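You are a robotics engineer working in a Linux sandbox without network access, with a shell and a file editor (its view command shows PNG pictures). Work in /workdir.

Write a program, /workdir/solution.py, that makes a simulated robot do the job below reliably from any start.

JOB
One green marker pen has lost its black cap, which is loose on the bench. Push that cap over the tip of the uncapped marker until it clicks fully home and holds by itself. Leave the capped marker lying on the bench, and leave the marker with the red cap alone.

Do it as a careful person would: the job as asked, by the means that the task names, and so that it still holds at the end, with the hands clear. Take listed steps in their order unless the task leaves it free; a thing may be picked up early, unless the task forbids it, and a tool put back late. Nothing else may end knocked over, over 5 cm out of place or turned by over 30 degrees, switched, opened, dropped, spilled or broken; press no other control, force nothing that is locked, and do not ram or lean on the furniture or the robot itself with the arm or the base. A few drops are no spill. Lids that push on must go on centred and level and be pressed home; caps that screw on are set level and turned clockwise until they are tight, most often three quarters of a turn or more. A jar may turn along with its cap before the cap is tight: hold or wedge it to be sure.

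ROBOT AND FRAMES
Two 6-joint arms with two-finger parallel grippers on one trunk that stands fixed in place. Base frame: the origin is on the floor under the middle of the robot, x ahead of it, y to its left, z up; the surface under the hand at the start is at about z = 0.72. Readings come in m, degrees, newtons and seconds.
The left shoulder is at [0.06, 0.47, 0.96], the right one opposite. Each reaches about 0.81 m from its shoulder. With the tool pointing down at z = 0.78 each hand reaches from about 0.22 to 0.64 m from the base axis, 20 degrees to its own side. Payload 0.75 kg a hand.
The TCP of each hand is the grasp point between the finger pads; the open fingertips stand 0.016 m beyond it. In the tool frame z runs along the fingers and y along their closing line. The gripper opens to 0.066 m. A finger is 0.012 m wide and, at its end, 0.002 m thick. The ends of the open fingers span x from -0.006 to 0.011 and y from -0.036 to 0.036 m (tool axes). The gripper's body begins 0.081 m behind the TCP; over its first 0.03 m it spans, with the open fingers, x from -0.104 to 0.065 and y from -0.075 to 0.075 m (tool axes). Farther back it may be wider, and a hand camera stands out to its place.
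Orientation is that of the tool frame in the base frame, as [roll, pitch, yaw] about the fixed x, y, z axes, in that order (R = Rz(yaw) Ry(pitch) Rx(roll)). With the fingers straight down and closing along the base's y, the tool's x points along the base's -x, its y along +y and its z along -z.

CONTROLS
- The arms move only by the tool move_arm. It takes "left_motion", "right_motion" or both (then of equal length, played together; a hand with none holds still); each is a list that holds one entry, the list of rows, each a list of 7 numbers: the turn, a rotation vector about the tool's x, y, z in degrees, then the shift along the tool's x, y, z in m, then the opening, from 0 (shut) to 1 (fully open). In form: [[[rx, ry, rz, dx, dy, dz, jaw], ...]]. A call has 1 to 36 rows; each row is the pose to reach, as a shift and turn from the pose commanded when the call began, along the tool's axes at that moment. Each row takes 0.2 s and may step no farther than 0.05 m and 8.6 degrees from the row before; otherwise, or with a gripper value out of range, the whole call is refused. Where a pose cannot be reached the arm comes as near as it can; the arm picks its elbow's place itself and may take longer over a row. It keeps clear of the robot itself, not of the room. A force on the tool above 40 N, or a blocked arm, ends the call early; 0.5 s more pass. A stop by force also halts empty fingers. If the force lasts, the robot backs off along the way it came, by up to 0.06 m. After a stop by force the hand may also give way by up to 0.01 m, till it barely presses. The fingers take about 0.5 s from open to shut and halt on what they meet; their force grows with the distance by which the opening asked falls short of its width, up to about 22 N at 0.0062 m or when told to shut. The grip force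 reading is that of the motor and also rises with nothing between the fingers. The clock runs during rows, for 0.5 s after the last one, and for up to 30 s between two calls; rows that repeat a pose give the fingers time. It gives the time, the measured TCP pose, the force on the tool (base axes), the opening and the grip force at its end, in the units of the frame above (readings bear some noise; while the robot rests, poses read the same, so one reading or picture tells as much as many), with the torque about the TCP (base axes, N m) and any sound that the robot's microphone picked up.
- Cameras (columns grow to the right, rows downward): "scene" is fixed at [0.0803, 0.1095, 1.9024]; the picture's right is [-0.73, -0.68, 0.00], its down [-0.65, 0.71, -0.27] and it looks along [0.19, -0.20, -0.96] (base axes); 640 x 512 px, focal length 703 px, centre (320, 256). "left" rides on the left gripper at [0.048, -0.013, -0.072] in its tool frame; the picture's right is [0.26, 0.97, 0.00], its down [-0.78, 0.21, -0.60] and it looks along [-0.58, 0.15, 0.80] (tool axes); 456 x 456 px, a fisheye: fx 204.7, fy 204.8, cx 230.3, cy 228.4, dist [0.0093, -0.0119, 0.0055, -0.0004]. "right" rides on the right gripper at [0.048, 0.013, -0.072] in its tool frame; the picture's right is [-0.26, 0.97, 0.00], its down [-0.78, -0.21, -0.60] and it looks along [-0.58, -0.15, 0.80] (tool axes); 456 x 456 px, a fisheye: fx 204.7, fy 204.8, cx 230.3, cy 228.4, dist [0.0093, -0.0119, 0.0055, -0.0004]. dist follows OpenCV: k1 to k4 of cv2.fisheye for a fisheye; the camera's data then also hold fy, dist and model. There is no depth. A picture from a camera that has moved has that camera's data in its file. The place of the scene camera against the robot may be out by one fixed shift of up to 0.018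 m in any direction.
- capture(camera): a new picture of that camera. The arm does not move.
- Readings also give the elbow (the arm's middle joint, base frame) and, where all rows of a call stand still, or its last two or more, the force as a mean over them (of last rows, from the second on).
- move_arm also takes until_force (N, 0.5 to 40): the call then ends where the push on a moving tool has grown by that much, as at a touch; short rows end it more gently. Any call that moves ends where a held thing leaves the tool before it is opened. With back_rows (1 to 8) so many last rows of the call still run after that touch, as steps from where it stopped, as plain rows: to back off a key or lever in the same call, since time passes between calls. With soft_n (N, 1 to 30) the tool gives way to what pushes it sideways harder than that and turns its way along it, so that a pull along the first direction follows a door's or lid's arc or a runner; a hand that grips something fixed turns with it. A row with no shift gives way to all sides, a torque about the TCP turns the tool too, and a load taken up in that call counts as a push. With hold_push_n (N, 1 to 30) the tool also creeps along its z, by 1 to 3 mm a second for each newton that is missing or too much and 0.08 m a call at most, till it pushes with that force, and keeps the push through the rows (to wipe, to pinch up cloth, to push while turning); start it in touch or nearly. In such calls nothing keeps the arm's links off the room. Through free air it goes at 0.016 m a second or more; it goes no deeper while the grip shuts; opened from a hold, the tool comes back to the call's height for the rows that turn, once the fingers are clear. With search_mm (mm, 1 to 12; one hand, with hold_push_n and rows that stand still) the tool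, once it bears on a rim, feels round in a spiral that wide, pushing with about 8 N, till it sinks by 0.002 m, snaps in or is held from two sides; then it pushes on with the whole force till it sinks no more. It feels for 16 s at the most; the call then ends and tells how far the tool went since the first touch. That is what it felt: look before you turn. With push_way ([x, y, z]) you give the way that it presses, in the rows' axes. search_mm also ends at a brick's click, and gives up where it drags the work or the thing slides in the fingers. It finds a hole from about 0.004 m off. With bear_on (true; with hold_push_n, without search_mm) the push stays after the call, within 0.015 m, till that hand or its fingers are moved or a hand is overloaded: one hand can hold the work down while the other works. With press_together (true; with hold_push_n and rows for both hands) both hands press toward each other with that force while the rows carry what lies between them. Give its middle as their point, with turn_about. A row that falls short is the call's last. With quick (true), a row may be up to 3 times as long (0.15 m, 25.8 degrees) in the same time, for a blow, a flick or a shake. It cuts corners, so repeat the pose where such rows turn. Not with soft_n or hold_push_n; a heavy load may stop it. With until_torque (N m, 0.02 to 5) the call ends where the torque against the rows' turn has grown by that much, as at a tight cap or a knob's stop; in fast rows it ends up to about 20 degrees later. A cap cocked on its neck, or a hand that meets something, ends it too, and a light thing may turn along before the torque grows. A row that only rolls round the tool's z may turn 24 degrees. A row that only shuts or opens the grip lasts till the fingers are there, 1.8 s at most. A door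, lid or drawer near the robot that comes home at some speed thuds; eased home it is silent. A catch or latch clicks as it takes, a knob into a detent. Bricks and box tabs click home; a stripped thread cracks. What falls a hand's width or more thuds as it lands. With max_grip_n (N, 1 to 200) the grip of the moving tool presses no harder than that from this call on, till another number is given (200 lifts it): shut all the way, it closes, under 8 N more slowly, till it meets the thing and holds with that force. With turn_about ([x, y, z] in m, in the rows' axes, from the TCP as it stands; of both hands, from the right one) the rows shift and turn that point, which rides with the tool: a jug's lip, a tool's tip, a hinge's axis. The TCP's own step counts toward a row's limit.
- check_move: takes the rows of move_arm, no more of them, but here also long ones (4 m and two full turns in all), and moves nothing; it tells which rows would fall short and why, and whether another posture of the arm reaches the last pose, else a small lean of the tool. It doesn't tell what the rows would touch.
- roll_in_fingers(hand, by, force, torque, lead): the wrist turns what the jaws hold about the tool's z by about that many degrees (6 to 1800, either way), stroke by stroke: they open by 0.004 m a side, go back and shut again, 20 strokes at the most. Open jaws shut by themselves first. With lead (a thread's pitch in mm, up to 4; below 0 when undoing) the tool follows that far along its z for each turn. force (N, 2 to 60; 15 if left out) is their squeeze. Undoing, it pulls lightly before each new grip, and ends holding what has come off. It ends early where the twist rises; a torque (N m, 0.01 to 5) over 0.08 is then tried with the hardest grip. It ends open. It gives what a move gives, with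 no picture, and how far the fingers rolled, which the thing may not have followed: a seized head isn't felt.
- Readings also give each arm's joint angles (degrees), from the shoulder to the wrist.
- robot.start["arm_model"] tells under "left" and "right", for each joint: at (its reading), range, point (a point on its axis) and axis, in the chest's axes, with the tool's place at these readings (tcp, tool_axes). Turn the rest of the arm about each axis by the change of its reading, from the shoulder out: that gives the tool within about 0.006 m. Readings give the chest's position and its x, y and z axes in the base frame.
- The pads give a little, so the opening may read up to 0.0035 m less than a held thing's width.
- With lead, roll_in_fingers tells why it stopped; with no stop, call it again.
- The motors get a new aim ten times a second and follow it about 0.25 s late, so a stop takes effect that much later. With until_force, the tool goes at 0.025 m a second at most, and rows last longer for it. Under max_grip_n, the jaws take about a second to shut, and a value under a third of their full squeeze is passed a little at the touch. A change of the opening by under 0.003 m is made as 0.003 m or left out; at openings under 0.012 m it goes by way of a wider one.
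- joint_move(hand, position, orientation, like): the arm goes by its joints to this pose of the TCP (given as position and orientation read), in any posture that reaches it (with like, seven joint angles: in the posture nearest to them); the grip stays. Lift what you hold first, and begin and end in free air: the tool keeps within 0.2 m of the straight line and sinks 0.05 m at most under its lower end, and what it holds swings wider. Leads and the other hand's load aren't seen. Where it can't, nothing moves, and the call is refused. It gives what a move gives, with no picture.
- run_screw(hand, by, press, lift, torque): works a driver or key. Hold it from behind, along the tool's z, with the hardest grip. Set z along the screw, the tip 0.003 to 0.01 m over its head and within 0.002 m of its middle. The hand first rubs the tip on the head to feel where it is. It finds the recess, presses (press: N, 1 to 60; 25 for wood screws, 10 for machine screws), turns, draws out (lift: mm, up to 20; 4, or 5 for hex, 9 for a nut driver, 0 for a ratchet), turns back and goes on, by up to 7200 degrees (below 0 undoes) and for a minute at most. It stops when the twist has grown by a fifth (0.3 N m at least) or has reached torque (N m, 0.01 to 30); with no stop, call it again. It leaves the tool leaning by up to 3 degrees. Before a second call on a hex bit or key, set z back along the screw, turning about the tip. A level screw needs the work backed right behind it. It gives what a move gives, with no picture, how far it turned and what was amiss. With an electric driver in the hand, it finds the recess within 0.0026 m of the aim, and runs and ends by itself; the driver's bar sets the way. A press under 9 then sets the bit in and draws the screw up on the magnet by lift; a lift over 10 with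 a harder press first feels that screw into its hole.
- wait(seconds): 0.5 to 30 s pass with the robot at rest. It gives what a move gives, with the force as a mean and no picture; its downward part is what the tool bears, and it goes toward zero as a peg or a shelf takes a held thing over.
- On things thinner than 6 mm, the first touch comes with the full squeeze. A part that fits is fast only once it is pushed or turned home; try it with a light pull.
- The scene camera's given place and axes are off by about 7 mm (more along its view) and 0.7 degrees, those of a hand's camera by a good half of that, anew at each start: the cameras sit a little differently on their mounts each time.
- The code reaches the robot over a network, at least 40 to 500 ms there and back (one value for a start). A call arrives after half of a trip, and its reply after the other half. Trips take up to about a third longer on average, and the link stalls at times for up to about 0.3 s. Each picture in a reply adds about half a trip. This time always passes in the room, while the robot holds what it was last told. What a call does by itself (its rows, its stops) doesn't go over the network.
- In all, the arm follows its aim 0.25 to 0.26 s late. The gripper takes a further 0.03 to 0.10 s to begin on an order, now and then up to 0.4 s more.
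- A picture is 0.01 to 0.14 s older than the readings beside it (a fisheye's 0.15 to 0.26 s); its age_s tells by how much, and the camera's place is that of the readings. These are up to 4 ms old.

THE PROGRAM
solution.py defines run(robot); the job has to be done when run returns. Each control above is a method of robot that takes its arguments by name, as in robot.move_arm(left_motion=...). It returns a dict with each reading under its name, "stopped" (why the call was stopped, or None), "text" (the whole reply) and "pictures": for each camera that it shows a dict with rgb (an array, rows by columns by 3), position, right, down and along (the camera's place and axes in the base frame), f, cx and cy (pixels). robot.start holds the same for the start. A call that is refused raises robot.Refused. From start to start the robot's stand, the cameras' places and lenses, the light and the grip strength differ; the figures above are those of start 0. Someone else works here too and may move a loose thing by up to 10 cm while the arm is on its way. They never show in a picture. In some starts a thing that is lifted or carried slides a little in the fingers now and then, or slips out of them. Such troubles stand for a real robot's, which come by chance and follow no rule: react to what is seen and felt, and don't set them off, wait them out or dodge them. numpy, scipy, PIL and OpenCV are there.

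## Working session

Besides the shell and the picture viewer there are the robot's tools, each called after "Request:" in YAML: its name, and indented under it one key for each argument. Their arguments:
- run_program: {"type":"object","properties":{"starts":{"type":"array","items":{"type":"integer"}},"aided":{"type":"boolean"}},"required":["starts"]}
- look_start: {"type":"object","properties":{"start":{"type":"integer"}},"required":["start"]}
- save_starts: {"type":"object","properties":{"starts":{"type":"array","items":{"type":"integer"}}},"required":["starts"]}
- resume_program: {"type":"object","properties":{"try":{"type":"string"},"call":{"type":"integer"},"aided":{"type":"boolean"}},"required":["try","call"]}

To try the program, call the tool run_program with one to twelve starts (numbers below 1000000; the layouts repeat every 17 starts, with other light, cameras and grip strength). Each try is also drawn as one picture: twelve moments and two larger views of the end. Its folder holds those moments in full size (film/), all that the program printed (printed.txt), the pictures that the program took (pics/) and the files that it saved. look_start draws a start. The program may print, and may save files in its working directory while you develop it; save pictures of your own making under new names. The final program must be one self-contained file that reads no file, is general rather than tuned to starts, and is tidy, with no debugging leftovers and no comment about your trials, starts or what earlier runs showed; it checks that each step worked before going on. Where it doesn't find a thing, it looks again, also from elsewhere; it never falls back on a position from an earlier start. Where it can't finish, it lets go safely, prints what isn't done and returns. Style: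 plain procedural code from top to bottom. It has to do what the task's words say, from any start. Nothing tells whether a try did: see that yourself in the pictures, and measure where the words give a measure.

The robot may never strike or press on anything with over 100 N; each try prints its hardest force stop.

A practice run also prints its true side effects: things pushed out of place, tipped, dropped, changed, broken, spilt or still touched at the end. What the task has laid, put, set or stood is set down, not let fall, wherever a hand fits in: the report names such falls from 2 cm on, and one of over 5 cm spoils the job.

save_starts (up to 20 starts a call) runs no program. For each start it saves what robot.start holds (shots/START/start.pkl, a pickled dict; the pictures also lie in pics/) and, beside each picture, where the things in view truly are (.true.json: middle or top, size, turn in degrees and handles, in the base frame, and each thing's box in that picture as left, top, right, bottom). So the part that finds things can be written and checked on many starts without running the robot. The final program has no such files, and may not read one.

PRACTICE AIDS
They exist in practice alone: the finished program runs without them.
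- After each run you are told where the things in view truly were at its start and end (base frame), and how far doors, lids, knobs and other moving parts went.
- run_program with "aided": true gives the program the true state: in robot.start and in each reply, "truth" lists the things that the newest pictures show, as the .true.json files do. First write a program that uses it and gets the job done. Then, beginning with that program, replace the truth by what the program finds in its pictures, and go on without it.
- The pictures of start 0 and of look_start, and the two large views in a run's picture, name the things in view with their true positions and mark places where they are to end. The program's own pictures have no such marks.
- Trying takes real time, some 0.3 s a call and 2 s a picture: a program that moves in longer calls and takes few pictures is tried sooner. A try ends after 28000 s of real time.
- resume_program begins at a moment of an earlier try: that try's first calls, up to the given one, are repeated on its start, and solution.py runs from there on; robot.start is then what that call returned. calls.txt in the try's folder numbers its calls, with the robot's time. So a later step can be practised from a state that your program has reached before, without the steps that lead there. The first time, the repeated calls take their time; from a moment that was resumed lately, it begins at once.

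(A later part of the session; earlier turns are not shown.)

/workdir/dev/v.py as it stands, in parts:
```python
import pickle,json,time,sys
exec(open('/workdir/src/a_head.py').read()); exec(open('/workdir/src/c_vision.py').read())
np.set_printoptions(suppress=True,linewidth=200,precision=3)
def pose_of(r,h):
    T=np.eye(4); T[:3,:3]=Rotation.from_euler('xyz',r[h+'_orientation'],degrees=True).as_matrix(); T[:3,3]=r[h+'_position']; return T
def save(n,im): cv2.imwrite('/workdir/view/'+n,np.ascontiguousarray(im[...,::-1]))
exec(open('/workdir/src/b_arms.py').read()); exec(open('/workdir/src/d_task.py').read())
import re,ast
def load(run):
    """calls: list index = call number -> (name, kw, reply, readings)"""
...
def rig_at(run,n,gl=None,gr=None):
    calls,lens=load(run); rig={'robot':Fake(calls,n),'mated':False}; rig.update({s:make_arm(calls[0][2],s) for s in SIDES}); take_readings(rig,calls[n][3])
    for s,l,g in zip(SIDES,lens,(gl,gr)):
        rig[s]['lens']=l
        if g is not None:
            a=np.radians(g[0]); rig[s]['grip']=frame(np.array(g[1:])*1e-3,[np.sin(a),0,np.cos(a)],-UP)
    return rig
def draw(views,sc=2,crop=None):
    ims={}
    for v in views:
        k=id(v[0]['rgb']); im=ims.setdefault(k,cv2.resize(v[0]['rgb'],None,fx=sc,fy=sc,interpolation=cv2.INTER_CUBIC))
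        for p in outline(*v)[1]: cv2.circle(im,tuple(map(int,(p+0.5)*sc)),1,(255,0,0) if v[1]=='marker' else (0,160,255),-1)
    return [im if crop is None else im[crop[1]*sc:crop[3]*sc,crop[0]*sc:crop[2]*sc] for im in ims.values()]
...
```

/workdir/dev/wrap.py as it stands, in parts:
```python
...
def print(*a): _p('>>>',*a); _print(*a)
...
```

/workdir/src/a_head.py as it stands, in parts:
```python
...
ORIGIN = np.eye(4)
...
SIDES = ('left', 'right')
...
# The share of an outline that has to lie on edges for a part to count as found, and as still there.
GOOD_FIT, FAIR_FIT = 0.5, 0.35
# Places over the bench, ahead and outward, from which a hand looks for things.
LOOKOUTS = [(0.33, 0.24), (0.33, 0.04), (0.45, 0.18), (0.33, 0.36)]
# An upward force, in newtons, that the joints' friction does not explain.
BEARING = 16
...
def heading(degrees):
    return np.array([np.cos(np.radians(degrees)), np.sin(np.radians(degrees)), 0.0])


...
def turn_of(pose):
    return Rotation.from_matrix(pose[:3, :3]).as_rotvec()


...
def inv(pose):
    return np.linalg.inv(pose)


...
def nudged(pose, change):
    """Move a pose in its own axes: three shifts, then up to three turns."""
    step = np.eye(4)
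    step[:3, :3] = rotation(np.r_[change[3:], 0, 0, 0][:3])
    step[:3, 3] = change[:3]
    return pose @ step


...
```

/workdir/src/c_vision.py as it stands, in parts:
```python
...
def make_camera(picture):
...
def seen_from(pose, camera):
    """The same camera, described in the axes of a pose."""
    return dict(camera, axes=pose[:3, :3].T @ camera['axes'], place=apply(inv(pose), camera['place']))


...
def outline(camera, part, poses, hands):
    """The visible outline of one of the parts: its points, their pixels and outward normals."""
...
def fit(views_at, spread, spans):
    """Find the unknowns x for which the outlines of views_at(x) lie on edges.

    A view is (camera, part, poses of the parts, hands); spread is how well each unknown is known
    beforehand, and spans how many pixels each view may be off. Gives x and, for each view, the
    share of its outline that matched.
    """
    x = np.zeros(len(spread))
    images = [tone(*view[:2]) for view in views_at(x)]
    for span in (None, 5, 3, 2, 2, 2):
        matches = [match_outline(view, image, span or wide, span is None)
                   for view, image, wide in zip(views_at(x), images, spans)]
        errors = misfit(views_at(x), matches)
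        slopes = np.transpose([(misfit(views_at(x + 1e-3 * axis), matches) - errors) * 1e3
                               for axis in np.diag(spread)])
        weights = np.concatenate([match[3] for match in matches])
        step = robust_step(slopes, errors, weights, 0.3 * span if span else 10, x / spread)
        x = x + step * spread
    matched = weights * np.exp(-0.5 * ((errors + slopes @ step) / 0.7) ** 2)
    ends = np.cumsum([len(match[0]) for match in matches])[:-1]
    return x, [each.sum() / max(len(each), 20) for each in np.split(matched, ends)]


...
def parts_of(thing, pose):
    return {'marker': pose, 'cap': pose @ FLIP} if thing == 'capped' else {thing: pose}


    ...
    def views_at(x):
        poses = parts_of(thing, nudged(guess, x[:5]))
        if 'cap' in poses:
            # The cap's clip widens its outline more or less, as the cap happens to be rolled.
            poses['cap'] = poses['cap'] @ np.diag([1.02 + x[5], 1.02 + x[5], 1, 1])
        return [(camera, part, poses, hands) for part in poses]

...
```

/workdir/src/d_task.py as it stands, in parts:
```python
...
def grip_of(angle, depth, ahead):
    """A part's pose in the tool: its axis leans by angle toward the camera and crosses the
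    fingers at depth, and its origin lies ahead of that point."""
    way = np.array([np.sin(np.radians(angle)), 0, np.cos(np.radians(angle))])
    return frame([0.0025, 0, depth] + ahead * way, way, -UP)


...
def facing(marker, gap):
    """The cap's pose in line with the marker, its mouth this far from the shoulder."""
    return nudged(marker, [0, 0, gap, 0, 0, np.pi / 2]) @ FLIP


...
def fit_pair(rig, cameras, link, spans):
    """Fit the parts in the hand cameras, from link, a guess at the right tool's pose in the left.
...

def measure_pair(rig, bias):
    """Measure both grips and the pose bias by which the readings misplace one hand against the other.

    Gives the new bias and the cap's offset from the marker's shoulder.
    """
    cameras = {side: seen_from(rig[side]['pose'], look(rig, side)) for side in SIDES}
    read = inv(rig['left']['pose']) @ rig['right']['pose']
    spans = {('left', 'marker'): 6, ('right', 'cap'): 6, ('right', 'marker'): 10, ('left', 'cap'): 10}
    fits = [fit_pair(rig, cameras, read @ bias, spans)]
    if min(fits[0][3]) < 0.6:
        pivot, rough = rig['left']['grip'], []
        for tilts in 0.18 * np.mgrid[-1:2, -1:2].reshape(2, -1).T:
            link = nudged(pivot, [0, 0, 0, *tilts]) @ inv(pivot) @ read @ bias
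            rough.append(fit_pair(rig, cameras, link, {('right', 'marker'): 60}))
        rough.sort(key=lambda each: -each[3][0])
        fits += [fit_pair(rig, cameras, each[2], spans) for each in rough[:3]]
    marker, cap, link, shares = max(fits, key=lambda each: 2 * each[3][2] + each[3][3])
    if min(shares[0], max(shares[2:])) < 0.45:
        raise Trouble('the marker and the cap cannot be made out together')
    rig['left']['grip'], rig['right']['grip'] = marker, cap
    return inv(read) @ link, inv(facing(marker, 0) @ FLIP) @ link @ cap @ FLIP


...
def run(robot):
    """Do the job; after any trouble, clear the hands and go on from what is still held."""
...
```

```bash
cd /workdir && cat > /tmp/cr.py <<'E'
exec(open('/workdir/dev/v.py').read())
import glob,os
from multiprocessing import Pool
def case(run):
    cv2.setNumThreads(1)
    tr=open(f'/workdir/runs/{run}/trace.txt').read().split('\n')
    i=[k for k,l in enumerate(tr) if 'measure_pair' in l][0]; n=int(re.search(r'#(\d+)',tr[i])[1])
    g={}
    for l in tr[:i]:
        m=re.search(r'check_grip (\w+) ang (-?\d+) at (\[.*?\])',l)
        if m: g[m[1]]=[int(m[2]),*eval(m[3])]
    mk=lambda: rig_at(run,n-1,g['marker'],g['cap'])
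    rig=mk(); bias,off=measure_pair(rig,ORIGIN); out=[]
    read=inv(rig['left']['pose'])@rig['right']['pose']; true=read@bias; capT=true@rig['right']['grip']
    rng=np.random.default_rng(abs(hash(run))%1000)
    for d in (0.045,0.06,0.08):
        a=rng.uniform(0,6.28); t=rng.uniform(0,6.28)
        guess=nudged(capT,[d*np.cos(a),d*np.sin(a),rng.normal(0,0.008),0.15*np.cos(t),0.15*np.sin(t),rng.normal(0,0.08)])@inv(rig['right']['grip'])
        r2=mk()
        try: b2,o2=measure_pair(r2,inv(read)@guess); out.append(round(1e3*np.linalg.norm(o2[:3,3]-off[:3,3])))
        except Trouble: out.append('T')
    return run,(off[:3,3]*1e3).round(0),np.degrees(turn_of(bias)).round(0),out
runs=[os.path.basename(d) for d in sorted(glob.glob('runs/02[67]*'))]
with Pool() as p:
    for r in p.map(case,runs): print(*r)
E
time python /tmp/cr.py
```

```text
026_start200 [ -7. -11.  59.] [1. 4. 2.] [0, 0, 'T']
026_start201 [-5. -1. 51.] [ 3.  6. -3.] [0, 'T', 'T']
026_start202 [-4. -1. 62.] [-2. -4.  1.] [0, 11, 'T']
026_start203 [-15. -22.  67.] [ 4. -1. -4.] [63, 'T', 'T']
026_start204 [ 5. 16. 48.] [-1.  2. -3.] [0, 62, 'T']
026_start205 [-6. -7. 65.] [-5. -2.  3.] [0, 2, 33]
026_start206 [-14. -11.  64.] [ 2.  2. -3.] [1, 20, 83]
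026_start207 [-0.  1. 53.] [-1.  1.  0.] [54, 'T', 'T']
026_start208 [-4. -5. 56.] [ 4.  0. -2.] [0, 'T', 'T']
026_start209 [ 2. -3. 60.] [ 5. -3. -1.] [0, 'T', 15]
026_start210 [-14.  -7.  50.] [ 4.  9. -1.] [2, 21, 'T']
026_start211 [-26.  -9.  60.] [ 3.  4. -1.] [5, 94, 82]
027_start400 [-19. -25.  60.] [1. 1. 0.] [3, 8, 'T']
027_start401 [-10.  10.  49.] [ 2.  6. -7.] [11, 14, 56]
027_start402 [-25. -41.  62.] [-0.  8.  1.] [1, 10, 74]
027_start403 [ -5. -16.  64.] [ 5. -2. -1.] [1, 0, 75]
027_start408 [ 3. 20. 46.] [ 0.  1. -6.] [1, 14, 78]
027_start411 [ 0.  2. 53.] [-1. -0. -0.] [3, 51, 'T']
027_start414 [-11.  -5.  51.] [ 3.  9. -4.] [2, 2, 'T']
027_start417 [-18. -22.  60.] [ 1. -1.  0.] [61, 70, 'T']
027_start425 [ 6. 19. 47.] [ 1.  2. -4.] [0, 'T', 'T']
027_start428 [-4.  4. 57.] [-0.  0.  1.] [0, 14, 0]
027_start431 [-10.  -7.  51.] [ 4.  9. -2.] [0, 31, 'T']
027_start434 [-21. -22.  56.] [-1.  2.  1.] [10, 18, 33]
real	1m15.655s
user	2m15.304s
sys	0m9.713s
```

```bash
cd /workdir && python - <<'E'
def sub(path, old, new):
    s=open(path).read(); assert s.count(old)==1,(path,old,s.count(old)); open(path,'w').write(s.replace(old,new))
d='src/d_task.py'
sub(d,'''    fits = [fit_pair(rig, cameras, read @ bias, spans)]
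    if min(fits[0][3]) < 0.6:
        pivot, rough = rig['left']['grip'], []
        for tilts in 0.18 * np.mgrid[-1:2, -1:2].reshape(2, -1).T:
            link = nudged(pivot, [0, 0, 0, *tilts]) @ inv(pivot) @ read @ bias
            rough.append(fit_pair(rig, cameras, link, {('right', 'marker'): 60}))
        rough.sort(key=lambda each: -each[3][0])
        fits += [fit_pair(rig, cameras, each[2], spans) for each in rough[:3]]
    marker, cap, link, shares = max(fits, key=lambda each: 2 * each[3][2] + each[3][3])
    if min(shares[0], max(shares[2:])) < 0.45:
''','''    best = fit_pair(rig, cameras, read @ bias, spans)
    if min(best[3]) < 0.6:
        best = search_pair(rig, cameras, read @ bias, spans, [np.zeros(3)], best)
    if best[3][2] < 0.65 and best[3][3] < 0.75:
        around = [0.05 * heading(angle) for angle in range(0, 360, 60)]
        best = search_pair(rig, cameras, read @ bias, spans, around, best)
    marker, cap, link, shares = best
    if min(shares[0], max(shares[2:])) < 0.45:
''')
sub(d,'''def measure_pair(rig, bias):
''','''def search_pair(rig, cameras, link, spans, shifts, best):
    """Try to better a fit of the pair, by seeking the marker at these shifts and at several tilts."""
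    pivot, rough = rig['left']['grip'], []
    for shift in shifts:
        for tilts in 0.18 * np.mgrid[-1:2, -1:2].reshape(2, -1).T:
            guess = nudged(pivot, [*shift, *tilts]) @ inv(pivot) @ link
            rough.append(fit_pair(rig, cameras, guess, {('right', 'marker'): 60}))
    rough.sort(key=lambda each: -each[3][0])
    fits = [fit_pair(rig, cameras, each[2], spans) for each in rough[:2 + len(shifts)]]
    return max([best] + fits, key=lambda each: 2 * each[3][2] + each[3][3])


def measure_pair(rig, bias):
''')
s=open('/tmp/cr.py').read()
s=s.replace("abs(hash(run))%1000","int(run[-3:])").replace("out.append(round(1e3*np.linalg.norm(o2[:3,3]-off[:3,3])))","out.append((round(1e3*np.linalg.norm(o2[:3,3]-off[:3,3])),*SH[0]))")
s=s.replace("def case(run):","""_sp=search_pair; SH=[()]
def search_pair(*a):
    o=_sp(*a); SH[0]=(len(a[4]),*[round(float(v),2) for v in o[3][2:]]); return o
def case(run):""").replace("return run,(off","return run,s0,(off").replace("out=[]\n","out=[]; s0=SH[0]\n")
open('/tmp/cr.py','w').write(s)
E
time python /tmp/cr.py
```

```text
026_start200 () [ -7. -11.  59.] [1. 4. 2.] [(0, 1, 0.76, 0.77), (0, 6, 0.75, 0.75), (1, 6, 0.74, 0.76)]
026_start201 (6, 0.74, 0.76) [-5. -1. 51.] [ 3.  6. -3.] [(0, 6, 0.71, 0.81), (0, 6, 0.71, 0.79), (0, 6, 0.7, 0.78)]
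026_start202 (1, 0.64, 0.84) [-4. -1. 62.] [-2. -4.  1.] [(0, 6, 0.64, 0.84), (0, 6, 0.64, 0.86), (0, 6, 0.63, 0.89)]
026_start203 (6, 0.61, 0.3) [-15. -22.  66.] [ 3. -1. -5.] [(8, 1, 0.67, 0.12), (8, 6, 0.71, 0.11), (84, 1, 0.66, 0.06)]
026_start204 (1, 0.7, 0.81) [ 5. 16. 48.] [-1.  2. -3.] [(1, 6, 0.7, 0.81), (0, 6, 0.7, 0.81), (0, 6, 0.69, 0.81)]
026_start205 (1, 0.83, 0.71) [-6. -7. 65.] [-5. -2.  3.] [(0, 1, 0.82, 0.71), (0, 6, 0.82, 0.71), (0, 6, 0.82, 0.76)]
026_start206 (1, 0.73, 0.72) [-14. -11.  64.] [ 2.  2. -3.] [(1, 1, 0.71, 0.75), (6, 1, 0.67, 0.09), (0, 6, 0.75, 0.7)]
026_start207 (6, 0.75, 0.7) [-0.  1. 53.] [-1.  1.  0.] [(0, 6, 0.79, 0.82), (0, 6, 0.79, 0.82), (0, 6, 0.79, 0.82)]
026_start208 (6, 0.79, 0.82) [-4. -5. 56.] [ 4.  0. -2.] [(0, 1, 0.75, 0.78), (1, 1, 0.76, 0.78), (1, 6, 0.76, 0.79)]
026_start209 (6, 0.63, 0.89) [ 2. -3. 60.] [ 5. -3. -1.] [(0, 6, 0.83, 0.81), (0, 6, 0.83, 0.82), (0, 6, 0.81, 0.78)]
026_start210 (1, 0.74, 0.77) [-14.  -7.  50.] [ 4.  9. -1.] [(1, 6, 0.71, 0.8), (1, 6, 0.71, 0.79), (1, 6, 0.72, 0.75)]
026_start211 (1, 0.85, 0.16) [-26.  -9.  60.] [ 3.  4. -1.] [(5, 1, 0.82, 0.04), (1, 6, 0.85, 0.15), (0, 6, 0.84, 0.16)]
027_start400 (1, 0.84, 0.08) [-19. -25.  60.] [1. 1. 0.] [(0, 1, 0.83, 0.08), (1, 6, 0.85, 0.07), (1, 6, 0.84, 0.08)]
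027_start401 (1, 0.83, 0.82) [-10.  10.  49.] [ 2.  6. -7.] [(1, 1, 0.79, 0.84), (0, 6, 0.82, 0.83), (0, 6, 0.8, 0.83)]
027_start402 (1, 0.9, 0.0) [-25. -41.  62.] [-0.  8.  1.] [(2, 1, 0.89, 0.0), (4, 6, 0.9, 0.0), (0, 6, 0.9, 0.0)]
027_start403 (1, 0.73, 0.47) [ -5. -16.  64.] [ 5. -2. -1.] [(0, 1, 0.74, 0.47), (0, 1, 0.75, 0.46), (0, 6, 0.74, 0.45)]
027_start408 (1, 0.73, 0.82) [ 3. 20. 46.] [ 0.  1. -6.] [(12, 1, 0.71, 0.39), (0, 6, 0.74, 0.8), (0, 6, 0.74, 0.8)]
027_start411 (6, 0.74, 0.8) [ 0.  2. 53.] [-1. -0. -0.] [(0, 1, 0.8, 0.68), (0, 1, 0.79, 0.68), (0, 6, 0.79, 0.7)]
027_start414 (1, 0.65, 0.82) [-11.  -5.  51.] [ 3.  9. -4.] [(12, 1, 0.8, 0.04), (1, 6, 0.66, 0.82), (99, 1, 0.66, 0.14)]
027_start417 (1, 0.78, 0.04) [-18. -22.  60.] [ 1. -1.  0.] [(1, 1, 0.77, 0.0), (1, 6, 0.77, 0.04), (2, 6, 0.79, 0.0)]
027_start425 (1, 0.75, 0.77) [ 6. 19. 47.] [ 1.  2. -4.] [(1, 6, 0.76, 0.76), (0, 1, 0.76, 0.75), (0, 6, 0.76, 0.76)]
027_start428 (6, 0.79, 0.7) [-4.  4. 57.] [-0.  0.  1.] [(0, 1, 0.8, 0.81), (0, 6, 0.8, 0.81), (44, 6, 0.67, 0.08)]
027_start431 (1, 0.68, 0.73) [-10.  -7.  51.] [ 4.  9. -2.] [(1, 1, 0.68, 0.7), (0, 1, 0.68, 0.73), (0, 6, 0.69, 0.73)]
027_start434 (1, 0.87, 0.04) [-21. -22.  56.] [-1.  2.  1.] [(3, 1, 0.87, 0.0), (1, 1, 0.86, 0.02), (2, 6, 0.87, 0.03)]
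real	4m0.056s
user	7m15.549s
sys	0m22.645s
```

```bash
cd /workdir && python - <<'E'
def sub(path, old, new):
    s=open(path).read(); assert s.count(old)==1,(path,old,s.count(old)); open(path,'w').write(s.replace(old,new))
d='src/d_task.py'
sub(d,'''def search_pair(rig, cameras, link, spans, shifts, best):
    """Try to better a fit of the pair, by seeking the marker at these shifts and at several tilts."""
''','''def merit(pair):
    """How well each camera shows the other hand's part in a fit; the marker is the plainer to see."""
    shares = pair[3]
    return 2 * shares[2] + shares[3]


def search_pair(rig, cameras, link, spans, shifts):
    """The best fit of the pair when the marker is sought at these shifts and at several tilts."""
''')
sub(d,'''    fits = [fit_pair(rig, cameras, each[2], spans) for each in rough[:2 + len(shifts)]]
    return max([best] + fits, key=lambda each: 2 * each[3][2] + each[3][3])
''','''    return max((fit_pair(rig, cameras, each[2], spans) for each in rough[:2 + len(shifts)]), key=merit)
''')
sub(d,'''        best = search_pair(rig, cameras, read @ bias, spans, [np.zeros(3)], best)
    if best[3][2] < 0.65 and best[3][3] < 0.75:
        around = [0.05 * heading(angle) for angle in range(0, 360, 60)]
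        best = search_pair(rig, cameras, read @ bias, spans, around, best)
''','''        best = max(best, search_pair(rig, cameras, read @ bias, spans, [np.zeros(3)]), key=merit)
    if merit(best) < 1.75:
        around = [0.05 * heading(angle) for angle in range(0, 360, 60)]
        best = max(best, search_pair(rig, cameras, read @ bias, spans, around), key=merit)
''')
s=open('/tmp/cr.py').read()
s=s.replace("SH[0]=(len(a[4]),*[round(float(v),2) for v in o[3][2:]])","SH[0]=(len(a[4]),round(float(merit(o)),2))").replace("int(run[-3:])","int(run[-3:])+1000").replace("rig=mk(); bias","SH[0]=(); rig=mk(); bias")
open('/tmp/cr.py','w').write(s)
E
time python /tmp/cr.py
```

```text
026_start200 () [ -7. -11.  59.] [1. 4. 2.] [(0, 1, 2.28), (0, 6, 2.25), (0, 6, 2.33)]
026_start201 () [-5. -1. 51.] [ 3.  6. -3.] [(0, 1, 2.21), (1, 6, 2.18), (0, 6, 2.2)]
026_start202 (1, 2.13) [-4. -1. 62.] [-2. -4.  1.] [(1, 1, 2.0), (1, 1, 2.14), (0, 6, 2.18)]
026_start203 (6, 1.53) [-15. -22.  66.] [ 3. -1. -5.] [(0, 6, 1.52), (1, 6, 1.45), (9, 6, 1.51)]
026_start204 (1, 2.21) [ 5. 16. 48.] [-1.  2. -3.] [(0, 6, 2.18), (1, 6, 2.19), (0, 6, 2.19)]
026_start205 (1, 2.37) [-6. -7. 65.] [-5. -2.  3.] [(0, 6, 2.37), (0, 6, 2.37), (0, 6, 2.36)]
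026_start206 (1, 2.19) [-14. -11.  64.] [ 2.  2. -3.] [(3, 1, 2.07), (2, 1, 2.05), (0, 6, 2.18)]
026_start207 () [-0.  1. 53.] [-1.  1.  0.] [(0, 1, 2.4), (0, 6, 2.4), (0, 6, 2.35)]
026_start208 () [-4. -5. 56.] [ 4.  0. -2.] [(0, 1, 2.3), (0, 6, 2.27), (0, 6, 2.28)]
026_start209 () [ 2. -3. 60.] [ 5. -3. -1.] [(0, 1, 2.46), (0, 6, 2.49), (0, 6, 2.43)]
026_start210 (1, 2.24) [-14.  -7.  50.] [ 4.  9. -1.] [(0, 6, 2.25), (1, 6, 2.21), (0, 6, 2.21)]
026_start211 (1, 1.85) [-26.  -9.  60.] [ 3.  4. -1.] [(0, 6, 1.82), (3, 6, 1.79), (87, 1, 2.06)]
027_start400 (1, 1.76) [-19. -25.  60.] [1. 1. 0.] [(0, 6, 1.76), (76, 6, 1.8), (4, 6, 1.71)]
027_start401 (1, 2.48) [-10.  10.  49.] [ 2.  6. -7.] [(0, 1, 2.45), (1, 6, 2.42), (0, 6, 2.45)]
027_start402 (1, 1.8) [-25. -41.  62.] [-0.  8.  1.] [(0, 1, 1.79), (12, 1, 1.77), (12, 6, 1.77)]
027_start403 (1, 1.94) [ -5. -16.  64.] [ 5. -2. -1.] [(0, 1, 1.99), (0, 6, 1.94), (0, 6, 1.93)]
027_start408 (1, 2.28) [ 3. 20. 46.] [ 0.  1. -6.] [(0, 6, 2.28), (0, 6, 2.27), (0, 6, 2.29)]
027_start411 () [ 0.  2. 53.] [-1. -0. -0.] [(0, 6, 2.28), (0, 6, 2.27), (0, 6, 2.3)]
027_start414 (1, 2.13) [-11.  -5.  51.] [ 3.  9. -4.] [(1, 6, 2.13), (0, 6, 2.15), (0, 6, 2.13)]
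027_start417 (6, 1.63) [-19. -22.  61.] [ 2. -0.  2.] [(1, 6, 1.61), (1, 6, 1.62), (3, 6, 1.58)]
027_start425 (1, 2.28) [ 6. 19. 47.] [ 1.  2. -4.] [(0, 1, 2.23), (1, 6, 2.29), (0, 6, 2.27)]
027_start428 () [-4.  4. 57.] [-0.  0.  1.] [(0, 1, 2.4), (0, 6, 2.39), (0, 6, 2.38)]
027_start431 (1, 2.09) [-10.  -7.  51.] [ 4.  9. -2.] [(1, 1, 2.08), (0, 6, 2.12), (1, 6, 2.1)]
027_start434 (1, 1.79) [-21. -22.  56.] [-1.  2.  1.] [(7, 6, 1.74), (0, 6, 1.76), (1, 6, 1.76)]
real	5m9.952s
user	8m38.857s
sys	0m31.575s
```

```bash
cd /workdir && cat > /tmp/cr2.py <<'E'
exec(open('/workdir/dev/v.py').read())
_fp=fit_pair; ALL=[]
def fit_pair(*a):
    o=_fp(*a); ALL.append((o,LAST['after'],LAST['x'])); return o
def case(run,k):
    tr=open(f'/workdir/runs/{run}/trace.txt').read().split('\n')
    i=[k for k,l in enumerate(tr) if 'measure_pair' in l][0]; n=int(re.search(r'#(\d+)',tr[i])[1])
    g={}
    for l in tr[:i]:
        m=re.search(r'check_grip (\w+) ang (-?\d+) at (\[.*?\])',l)
        if m: g[m[1]]=[int(m[2]),*eval(m[3])]
    mk=lambda: rig_at(run,n-1,g['marker'],g['cap'])
    rig=mk(); bias,off=measure_pair(rig,ORIGIN)
    v0=[a for a in ALL if a[0][0] is rig['left']['grip']][0]
    read=inv(rig['left']['pose'])@rig['right']['pose']; true=read@bias; capT=true@rig['right']['grip']
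    rng=np.random.default_rng(int(run[-3:])+1000)
    for j,d in enumerate((0.045,0.06,0.08)):
        a=rng.uniform(0,6.28); t=rng.uniform(0,6.28)
        guess=nudged(capT,[d*np.cos(a),d*np.sin(a),rng.normal(0,0.008),0.15*np.cos(t),0.15*np.sin(t),rng.normal(0,0.08)])@inv(rig['right']['grip'])
        if j==k:
            r2=mk(); b2,o2=measure_pair(r2,inv(read)@guess); v=[a for a in ALL if a[0][0] is r2['left']['grip']][0]
            print(run,o2[:3,3],np.round(v[0][3],2),[len(outline(*w)[0]) for w in v[1]],'true',off[:3,3],np.round(v0[0][3],2),[len(outline(*w)[0]) for w in v0[1]])
            return np.hstack([cv2.resize(im,(456,456),interpolation=cv2.INTER_AREA) for im in draw(v0[1],2)+draw(v[1],2)[1:]])
save('t9.png',np.vstack([case('027_start400',1),case('026_start211',2)]))
E
python /tmp/cr2.py
```

```text
027_start400 [ 0.026 -0.078  0.031] [0.87 0.73 0.9  0.  ] [79, 16, 40, 0] true [-0.019 -0.025  0.06 ] [0.89 0.87 0.84 0.08] [79, 40, 75, 14]
026_start211 [-0.083  0.056  0.057] [0.68 0.86 0.99 0.09] [94, 39, 22, 37] true [-0.026 -0.009  0.06 ] [0.7  0.87 0.85 0.16] [94, 38, 71, 17]
```

View /workdir/view/t9.png

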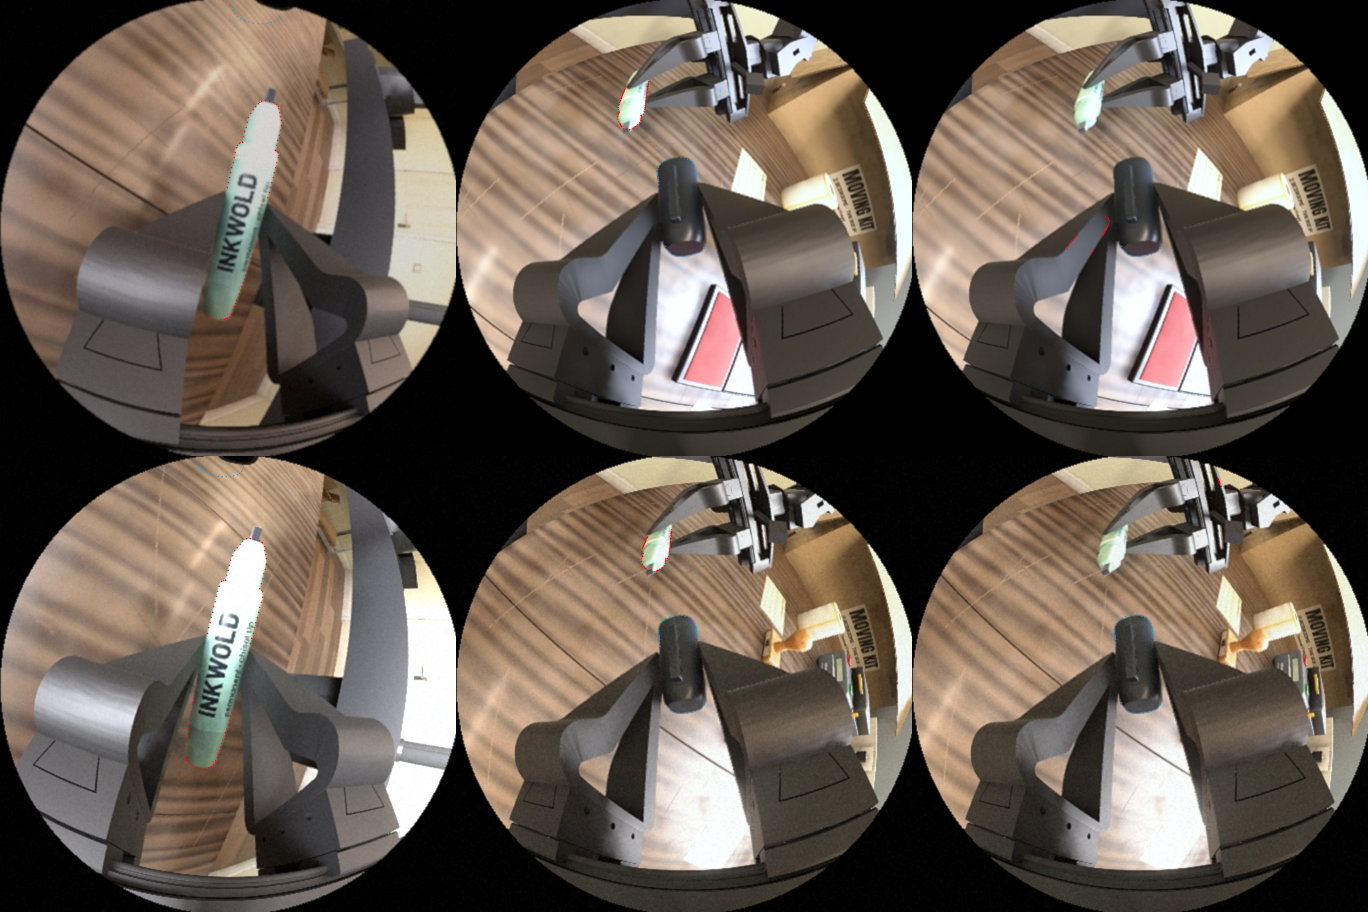

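```bash
cd /workdir && cat > /tmp/cnt.py <<'E'
exec(open('/workdir/dev/v.py').read())
mk=grip_of(70,0.01,0.032)
for ma in (64,70,76):
  mk=grip_of(ma,0.01,0.032)
  for name,cg in (('stand',grip_of(25,0.016,0.022)),('lying',grip_of(62,0.01,0.025))):
    rig=rig_at('027_start400',47); rig['left']['grip']=mk; rig['right']['grip']=cg
    calls,_=load('027_start400'); st=calls[0][2]
    cams={s:seen_from(pose_of(st,s),make_camera(st['pictures'][s])) for s in SIDES}
    out=[]
    for gap in (0.06,0.042,0.034,0.024,0.015):
        link=facing(mk,gap)@inv(cg); poses={'marker':mk,'cap':link@cg}; hands=[(ORIGIN,0.0186),(link,0.02)]
        placed={'left':cams['left'],'right':seen_from(inv(link),cams['right'])}
        out.append([len(outline(placed[s],p,poses,hands)[0]) for s,p in (('left','marker'),('right','cap'),('right','marker'),('left','cap'))])
    print(ma,name,out)
  print('capped held',[len(outline(cams['left'],p,parts_of('capped',mk),[(ORIGIN,0.0186)])[0]) for p in ('marker','cap')])
E
python /tmp/cnt.py
```

```text
64 stand [[85, 41, 86, 34], [85, 41, 84, 43], [85, 41, 76, 47], [80, 41, 69, 41], [70, 41, 62, 41]]
64 lying [[85, 43, 66, 29], [85, 43, 68, 37], [85, 43, 73, 44], [80, 43, 68, 38], [70, 43, 62, 38]]
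capped held [54, 55]
70 stand [[87, 41, 88, 31], [87, 41, 85, 39], [87, 41, 77, 43], [82, 41, 72, 43], [74, 41, 64, 40]]
70 lying [[87, 43, 65, 24], [87, 43, 68, 34], [87, 43, 74, 38], [82, 43, 69, 38], [74, 43, 63, 40]]
capped held [56, 57]
76 stand [[88, 41, 91, 26], [88, 41, 86, 36], [88, 41, 79, 40], [81, 41, 73, 37], [73, 41, 64, 40]]
76 lying [[88, 43, 67, 20], [88, 43, 69, 31], [88, 43, 76, 35], [81, 43, 68, 33], [73, 43, 66, 39]]
capped held [55, 55]
```

```bash
cd /workdir && python - <<'E'
def sub(path, old, new):
    s=open(path).read(); assert s.count(old)==1,(path,old,s.count(old)); open(path,'w').write(s.replace(old,new))
sub('src/c_vision.py','''    return x, [each.sum() / max(len(each), 20) for each in np.split(matched, ends)]
''','''    return x, [each.sum() / max(len(each), FEWEST[view[1]])
               for each, view in zip(np.split(matched, ends), views_at(x))]
''')
sub('src/a_head.py','''GOOD_FIT, FAIR_FIT = 0.5, 0.35
''','''GOOD_FIT, FAIR_FIT = 0.5, 0.35
# An outline with fewer points in view than this counts for less, since any stray edge would match it.
FEWEST = {'marker': 55, 'cap': 20}
''')
E
time python /tmp/cr.py
```

```text
026_start200 () [ -7. -11.  59.] [1. 4. 2.] [(0, 1, 2.28), (0, 6, 2.25), (0, 6, 2.33)]
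026_start201 () [-5. -1. 51.] [ 3.  6. -3.] [(0, 1, 2.21), (1, 6, 2.18), (0, 6, 2.2)]
026_start202 (1, 2.13) [-4. -1. 62.] [-2. -4.  1.] [(1, 1, 2.0), (1, 1, 2.14), (0, 6, 2.18)]
026_start203 (6, 1.53) [-15. -22.  66.] [ 3. -1. -5.] [(0, 6, 1.52), (1, 6, 1.45), (9, 6, 1.51)]
026_start204 (1, 2.21) [ 5. 16. 48.] [-1.  2. -3.] [(0, 6, 2.18), (1, 6, 2.19), (0, 6, 2.19)]
026_start205 (1, 2.37) [-6. -7. 65.] [-5. -2.  3.] [(0, 6, 2.37), (0, 6, 2.37), (0, 6, 2.36)]
026_start206 (1, 2.19) [-14. -11.  64.] [ 2.  2. -3.] [(3, 1, 2.07), (2, 1, 2.05), (0, 6, 2.18)]
026_start207 () [-0.  1. 53.] [-1.  1.  0.] [(0, 1, 2.4), (0, 6, 2.4), (0, 6, 2.35)]
026_start208 () [-4. -5. 56.] [ 4.  0. -2.] [(0, 1, 2.3), (0, 6, 2.27), (0, 6, 2.28)]
026_start209 () [ 2. -3. 60.] [ 5. -3. -1.] [(0, 1, 2.46), (0, 6, 2.49), (0, 6, 2.43)]
026_start210 (1, 2.24) [-14.  -7.  50.] [ 4.  9. -1.] [(0, 6, 2.25), (1, 6, 2.21), (0, 6, 2.21)]
026_start211 (1, 1.85) [-26.  -9.  60.] [ 3.  4. -1.] [(0, 6, 1.82), (3, 6, 1.79), (75, 6, 1.34)]
027_start400 (1, 1.76) [-19. -25.  60.] [1. 1. 0.] [(0, 6, 1.76), (2, 6, 1.74), (4, 6, 1.71)]
027_start401 (1, 2.48) [-10.  10.  49.] [ 2.  6. -7.] [(0, 1, 2.45), (1, 6, 2.42), (0, 6, 2.45)]
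027_start402 (1, 1.8) [-25. -41.  62.] [-0.  8.  1.] [(0, 1, 1.79), (12, 1, 1.77), (12, 6, 1.77)]
027_start403 (1, 1.94) [ -5. -16.  64.] [ 5. -2. -1.] [(0, 1, 1.99), (0, 6, 1.94), (0, 6, 1.93)]
027_start408 (1, 2.28) [ 3. 20. 46.] [ 0.  1. -6.] [(0, 6, 2.28), (0, 6, 2.27), (0, 6, 2.29)]
027_start411 () [ 0.  2. 53.] [-1. -0. -0.] [(0, 6, 2.28), (0, 6, 2.27), (0, 6, 2.3)]
027_start414 (1, 2.13) [-11.  -5.  51.] [ 3.  9. -4.] [(1, 6, 2.13), (0, 6, 2.15), (0, 6, 2.13)]
027_start417 (6, 1.63) [-19. -22.  61.] [ 2. -0.  2.] [(1, 6, 1.61), (1, 6, 1.62), (3, 6, 1.58)]
027_start425 (1, 2.28) [ 6. 19. 47.] [ 1.  2. -4.] [(0, 1, 2.23), (1, 6, 2.29), (0, 6, 2.27)]
027_start428 () [-4.  4. 57.] [-0.  0.  1.] [(0, 1, 2.4), (0, 6, 2.39), (0, 6, 2.38)]
027_start431 (1, 2.09) [-10.  -7.  51.] [ 4.  9. -2.] [(1, 1, 2.08), (0, 6, 2.12), (1, 6, 2.1)]
027_start434 (1, 1.79) [-21. -22.  56.] [-1.  2.  1.] [(7, 6, 1.74), (0, 6, 1.76), (1, 6, 1.76)]
real	5m23.175s
user	9m8.878s
sys	0m33.811s
```

```bash
cd /workdir; ls; cat dev/build.sh; wc -l src/*.py; ls dev
```

```text
__pycache__
dev
pics
runs
shots
solution.py
src
start0
view
#!/bin/sh
# build.sh [extra dev files]
cd /workdir; cat src/a_head.py src/b_arms.py src/c_vision.py src/d_task.py "$@" > solution.py; python -m py_compile solution.py
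  115 src/a_head.py
  159 src/b_arms.py
  331 src/c_vision.py
  411 src/d_task.py
 1016 total
base.py
build.sh
cam.py
capshape.py
ctl.py
e1.py
e2.py
e3.py
e4.py
e4a.py
e5.py
e5a.py
e6.py
e7.py
e8.py
fingerfit.py
firsts.py
fit.py
inject.py
kin.py
lens.py
lib.py
lying.py
margins.py
mkinject.py
mont.py
off.pkl
profile.py
src_v1
src_v2
src_v3
surveys.py
t.py
v.py
wrap.py
```

```bash
cd /workdir; dev/build.sh; cat solution.py | sed -n 1,330p
```

```text
"""Push the loose black cap onto the bare green marker and lay the marker back on the bench.

The right hand takes the cap and the left hand the marker. Both parts are located by fitting
their outlines in the pictures. The hands line them up low over the bench, press the cap home
and try it with a light pull.

A pose is a 4 x 4 matrix. A part's z runs along its axis: the marker's origin is its shoulder,
with z toward the nib; the cap's origin is its mouth, with z pointing out of it.
"""
import cv2
import numpy as np
from scipy.spatial.transform import Rotation

BENCH = 0.72
# After every third attempt all is set down, and the next begins with fresh grips.
ATTEMPTS = 9
UP = np.array([0.0, 0.0, 1.0])
ORIGIN = np.eye(4)
FLIP = np.diag([1.0, -1.0, -1.0, 1.0])

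SIDES = ('left', 'right')
OUTWARD = {'left': 1, 'right': -1}
PART = {'left': 'marker', 'right': 'cap'}

# Rows of (place along the axis, radius).
PROFILE = {
    'marker': 1e-3 * np.array([(-92, 0), (-92, 7.3), (-90.5, 8.5), (-62, 9.9), (-1, 10), (0, 9.5),
                               (0, 8), (15, 8), (23, 4.7), (23, 0)]),
    'cap': 1e-3 * np.array([(-47.5, 0), (-47.5, 7.4), (-45.5, 8.9), (-38, 10), (-28, 10.2),
                            (-6, 10.3), (-3, 10.5), (0, 10.5), (0, 0)]),
}
# Places along each thing that show its plain colour.
SPOTS = {
    'marker': {'marker': [-0.082, 0.006, 0.015]},
    'cap': {'cap': [-0.038, -0.024, -0.010]},
    'capped': {'marker': [-0.082], 'cap': [-0.036, -0.012]},
}
# The share of an outline that has to lie on edges for a part to count as found, and as still there.
GOOD_FIT, FAIR_FIT = 0.5, 0.35
# An outline with fewer points in view than this counts for less, since any stray edge would match it.
FEWEST = {'marker': 55, 'cap': 20}
# Places over the bench, ahead and outward, from which a hand looks for things.
LOOKOUTS = [(0.33, 0.24), (0.33, 0.04), (0.45, 0.18), (0.33, 0.36)]
# An upward force, in newtons, that the joints' friction does not explain.
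BEARING = 16

# The six joints that move, and how far friction makes each one lag behind its command.
JOINTS = [0, 1, 3, 4, 5, 6]
LAG = np.radians([0.15, 1.1, 0.42, 0.25, 0.28, 0.22])

# Outer corners of a hand in its tool frame: fingertips, finger rail and both camera mounts.
HAND_CORNERS = np.array([(x, sign * y, z) for sign in (-1, 1) for x, y, z in [
    (0.003, 0.012, 0.016), (0.035, 0.075, -0.081), (-0.035, 0.075, -0.081),
    (0.065, 0.02, -0.07), (-0.104, 0.03, -0.081), (-0.104, 0.03, -0.14)]])


class Trouble(Exception):
    """A step did not work."""


# ---------------------------------------------------------------- geometry

def unit(vector):
    return np.asarray(vector, float) / np.linalg.norm(vector, axis=-1, keepdims=True)


def heading(degrees):
    return np.array([np.cos(np.radians(degrees)), np.sin(np.radians(degrees)), 0.0])


def rotation(vector):
    return cv2.Rodrigues(np.asarray(vector, float))[0]


def turn_of(pose):
    return Rotation.from_matrix(pose[:3, :3]).as_rotvec()


def frame(point, z, x):
    """The pose at a point with this z axis, and its x axis as near to x as can be."""
    z = unit(z)
    x = unit(x - np.dot(x, z) * z)
    pose = np.eye(4)
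    pose[:3] = np.c_[x, np.cross(z, x), z, point]
    return pose


def inv(pose):
    return np.linalg.inv(pose)


def apply(pose, points):
    return np.asarray(points) @ pose[:3, :3].T + pose[:3, 3]


def shifted(pose, shift):
    pose = pose.copy()
    pose[:3, 3] += shift
    return pose


def nudged(pose, change):
    """Move a pose in its own axes: three shifts, then up to three turns."""
    step = np.eye(4)
    step[:3, :3] = rotation(np.r_[change[3:], 0, 0, 0][:3])
    step[:3, 3] = change[:3]
    return pose @ step


def apart(a, b):
    """The distance and the angle, in degrees, between two poses."""
    step = inv(a) @ b
    return np.linalg.norm(step[:3, 3]), np.degrees(np.linalg.norm(turn_of(step)))


# ---------------------------------------------------------------- arms

def make_arm(start, side):
    """An arm's model and state: grip is the held part's pose in the tool, home where it first lay,
    and lens the correction to the place of the hand's camera."""
    model = start['arm_model'][side]
    axes, chest = np.transpose(start['chest axes']), np.array(start['chest position'])
    tool = axes @ np.transpose(model['tool_axes'])
    return {'zero': np.radians(model['at'])[JOINTS], 'range': np.radians(model['range'])[JOINTS],
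            'points': np.array(model['point'])[JOINTS] @ axes.T + chest,
            'axes': unit(np.array(model['axis'])[JOINTS] @ axes.T),
            'tool': frame(axes @ model['tcp'] + chest, tool[:, 2], tool[:, 0]),
            'lag': np.zeros(6), 'jaw': 1.0, 'lens': np.zeros(3), 'grip': None, 'home': None}


def forward(arm, angles):
    """The tool's pose at these joint angles, and its Jacobian."""
    pose, axes, points = np.eye(4), [], []
    for axis, point, angle in zip(arm['axes'], arm['points'], angles - arm['zero']):
        axes.append(pose[:3, :3] @ axis)
        points.append(apply(pose, point))
        joint = np.eye(4)
        joint[:3, :3] = rotation(axis * angle)
        joint[:3, 3] = point - joint[:3, :3] @ point
        pose = pose @ joint
    pose = pose @ arm['tool']
    return pose, np.hstack([np.cross(axes, pose[:3, 3] - points), axes]).T


def inverse(arm, goal, angles):
    """Joint angles near these that give the goal pose, or None."""
    for _ in range(30):
        pose, jacobian = forward(arm, angles)
        error = np.r_[goal[:3, 3] - pose[:3, 3], turn_of(goal @ inv(pose))]
        if np.abs(error).max() < 1e-6:
            return angles
        step = np.linalg.solve(jacobian.T @ jacobian + 1e-6 * np.eye(6), jacobian.T @ error)
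        angles = angles + step * min(1, 0.4 / np.abs(step).max())
    return None


def posture(arm, goal, margin=1):
    """Joint angles for a pose, some degrees clear of the limits and of a straight wrist, or None."""
    for seed in [arm['angles']] + [arm['zero'] + [0, 0, 0, 0, 0, roll] for roll in (0, 2, -2)]:
        angles = inverse(arm, goal, seed)
        if angles is not None:
            angles = (angles + np.pi) % (2 * np.pi) - np.pi
            room = min(*(angles - arm['range'][:, 0]), *(arm['range'][:, 1] - angles), angles[4] - 0.1)
            if room > np.radians(margin):
                return angles
    return None


def lowest(rig, side, tool):
    """The height of the lowest point of a hand at this pose and of what it holds."""
    points, grip = HAND_CORNERS, rig[side]['grip']
    if grip is not None:
        ends = (-0.092, 0.048) if side == 'left' else (-0.048, 0)
        points = np.vstack([points, apply(grip, np.outer(ends, UP))])
    return apply(tool, points)[:, 2].min()


def waypoints(rig, side, target, count):
    """Joint angles that take the tool straight to the target, rising where its turn would dip."""
    arm = rig[side]
    first, last = arm['pose'], forward(arm, target)[0]
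    floor = min(lowest(rig, side, first), lowest(rig, side, last))
    path = []
    for share in np.arange(1, count + 1) / count:
        angles = arm['angles'] + share * (target - arm['angles'])
        tool = forward(arm, angles)[0]
        tool[:3, 3] = first[:3, 3] + share * (last[:3, 3] - first[:3, 3])
        tool[2, 3] += max(0, floor - lowest(rig, side, tool))
        straight = inverse(arm, tool, angles)
        path.append(angles if straight is None else straight)
    return path


def take_readings(rig, reply):
    """Note where both arms are, and whether the cap was heard to snap in or pop off."""
    for side in SIDES:
        arm = rig[side]
        arm['pose'] = shifted(ORIGIN, reply[side + '_position'])
        arm['pose'][:3, :3] = Rotation.from_euler('xyz', reply[side + '_orientation'], True).as_matrix()
        read = np.radians(reply[side + '_joint angles'])[JOINTS]
        exact = inverse(arm, arm['pose'], read)
        arm['angles'] = read if exact is None else exact
        arm['opening'] = reply[side + '_opening']
        arm['bears'] = reply[side + '_force'][2] > BEARING
    heard = str(reply.get('heard'))
    if rig['mated'] and ('snap' in heard or 'pop' in heard):
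        rig['latched'] = 'pop' not in heard


def play(rig, side, steps, **options):
    """Move one hand through these steps from its commanded pose; object to a stop or a lost part."""
    rows = [np.r_[np.degrees(turn_of(step)), step[:3, 3], rig[side]['jaw']].tolist() for step in steps]
    try:
        reply = rig['robot'].move_arm(**{side + '_motion': [rows]}, **options)
    except rig['robot'].Refused as refusal:
        raise Trouble(f'a move was refused: {refusal}')
    take_readings(rig, reply)
    if reply['stopped']:
        rig[side]['lag'] = np.zeros(6)
    lost = [hand for hand in SIDES if rig[hand]['grip'] is not None and rig[hand]['opening'] < 0.013]
    for hand in lost:
        rig[hand]['grip'] = None
    if lost or reply['stopped']:
        raise Trouble(f'the {PART[lost[0]]} slipped out' if lost else reply['stopped'])


def follow(rig, side, path):
    """Go through joint angles, commanding each joint ahead by as much as it will lag."""
    arm = rig[side]
    before = aim = arm['angles']
    lag = arm['lag']
    back, steps = inv(forward(arm, aim + lag)[0]), []
    for angles in path:
        moving = np.abs(angles - aim) > 0.001
        lag, aim = np.where(moving, np.sign(angles - aim) * LAG, lag), np.where(moving, angles, aim)
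        steps.append(back @ forward(arm, aim + lag)[0])
    arm['lag'] = lag
    play(rig, side, steps)
    slid = ((arm['angles'] - before) * np.sign(lag) > 0.0026) | (np.abs(aim - before) > 0.05)
    arm['lag'] = np.where(slid, lag, np.clip(aim + lag - arm['angles'], -LAG, LAG))


def reach(rig, side, goal, pace=0.02, within=0.004, tries=2):
    """Bring the tool to a pose, at most pace metres a row, correcting by the readings."""
    arm = rig[side]
    target = posture(arm, goal)
    if target is None:
        raise Trouble(f'the {side} arm cannot reach far enough')
    for _ in range(tries):
        poses = [arm['pose']] + [forward(arm, angles)[0] for angles in waypoints(rig, side, target, 8)]
        distance, angle = np.max([apart(a, b) for a, b in zip(poses, poses[1:])], 0)
        path = waypoints(rig, side, target, int(8 * max(distance / pace, angle / 5)) + 1)
        for first in range(0, len(path), 36):
            follow(rig, side, path[first:first + 36])
        distance, angle = apart(arm['pose'], goal)
        if arm['bears'] or (distance < within and angle < 1.5):
            break
    if distance > 0.025:
        raise Trouble(f'the {side} arm fell short')


def ease_off(rig, side, goal):
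    """Take back as much of a way down to the goal as was blocked, so that the hand stops pressing."""
    pose = rig[side]['pose']
    blocked = max(pose[2, 3] - goal[2, 3], 0)
    reach(rig, side, shifted(pose, (blocked + 0.001) * UP), pace=0.003, tries=1)


def set_jaw(rig, side, jaw):
    if rig[side]['jaw'] != jaw:
        rig[side]['jaw'] = jaw
        play(rig, side, [ORIGIN] * 3)


# ---------------------------------------------------------------- cameras

def make_camera(picture):
    left, _, right = np.linalg.svd(np.c_[picture['right'], picture['down'], picture['along']])
    return {'axes': left @ right, 'place': np.array(picture['position'], float),
            'focal': np.array([picture['f'], picture.get('fy', picture['f'])]),
            'centre': np.array([picture['cx'], picture['cy']]),
            'fisheye': picture['dist'] if picture.get('model') == 'fisheye' else None,
            'rgb': picture['rgb']}


def seen_from(pose, camera):
    """The same camera, described in the axes of a pose."""
    return dict(camera, axes=pose[:3, :3].T @ camera['axes'], place=apply(inv(pose), camera['place']))


def project(camera, points):
    """The pixels at which a pinhole or fisheye camera shows these points."""
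    local = (points - camera['place']) @ camera['axes']
    across, depth = local[..., :2], local[..., 2:]
    if camera['fisheye'] is None:
        return across / np.maximum(depth, 1e-3) * camera['focal'] + camera['centre']
    radius = np.linalg.norm(across, axis=-1, keepdims=True) + 1e-12
    angle = np.arctan2(radius, depth)
    bent = angle * np.polyval([*camera['fisheye'][::-1], 1], angle ** 2)
    return across / radius * bent * camera['focal'] + camera['centre']


def in_view(camera, pixels):
    half = np.array(camera['rgb'].shape[1::-1]) / 2
    if camera['fisheye'] is None:
        return (np.abs(pixels - half) < half - 4).all(-1)
    return np.linalg.norm(pixels - half, axis=-1) < half[0] - 8


def sample(image, pixels):
    grid = np.asarray(pixels, np.float32).reshape(-1, pixels.shape[-2], 2)
    values = cv2.remap(image, grid, None, cv2.INTER_LINEAR)
    return values.reshape(pixels.shape[:-1] + image.shape[2:])


def tone(camera, part):
    """A grey picture in which the part stands out bright from the wood."""
    red, green, blue = cv2.split(cv2.GaussianBlur(camera['rgb'].astype(np.float32), (0, 0), 0.7))
    if part == 'marker':
        return green + 1.5 * (green - red)
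    return -(red + (red - blue))


def contrast(inner, outer):
    return (inner - outer) / (0.5 * (np.abs(inner) + np.abs(outer)) + 20)


def edge_contrast(image, pixels, normals, gap):
    return contrast(sample(image, pixels - gap * normals), sample(image, pixels + gap * normals))
```

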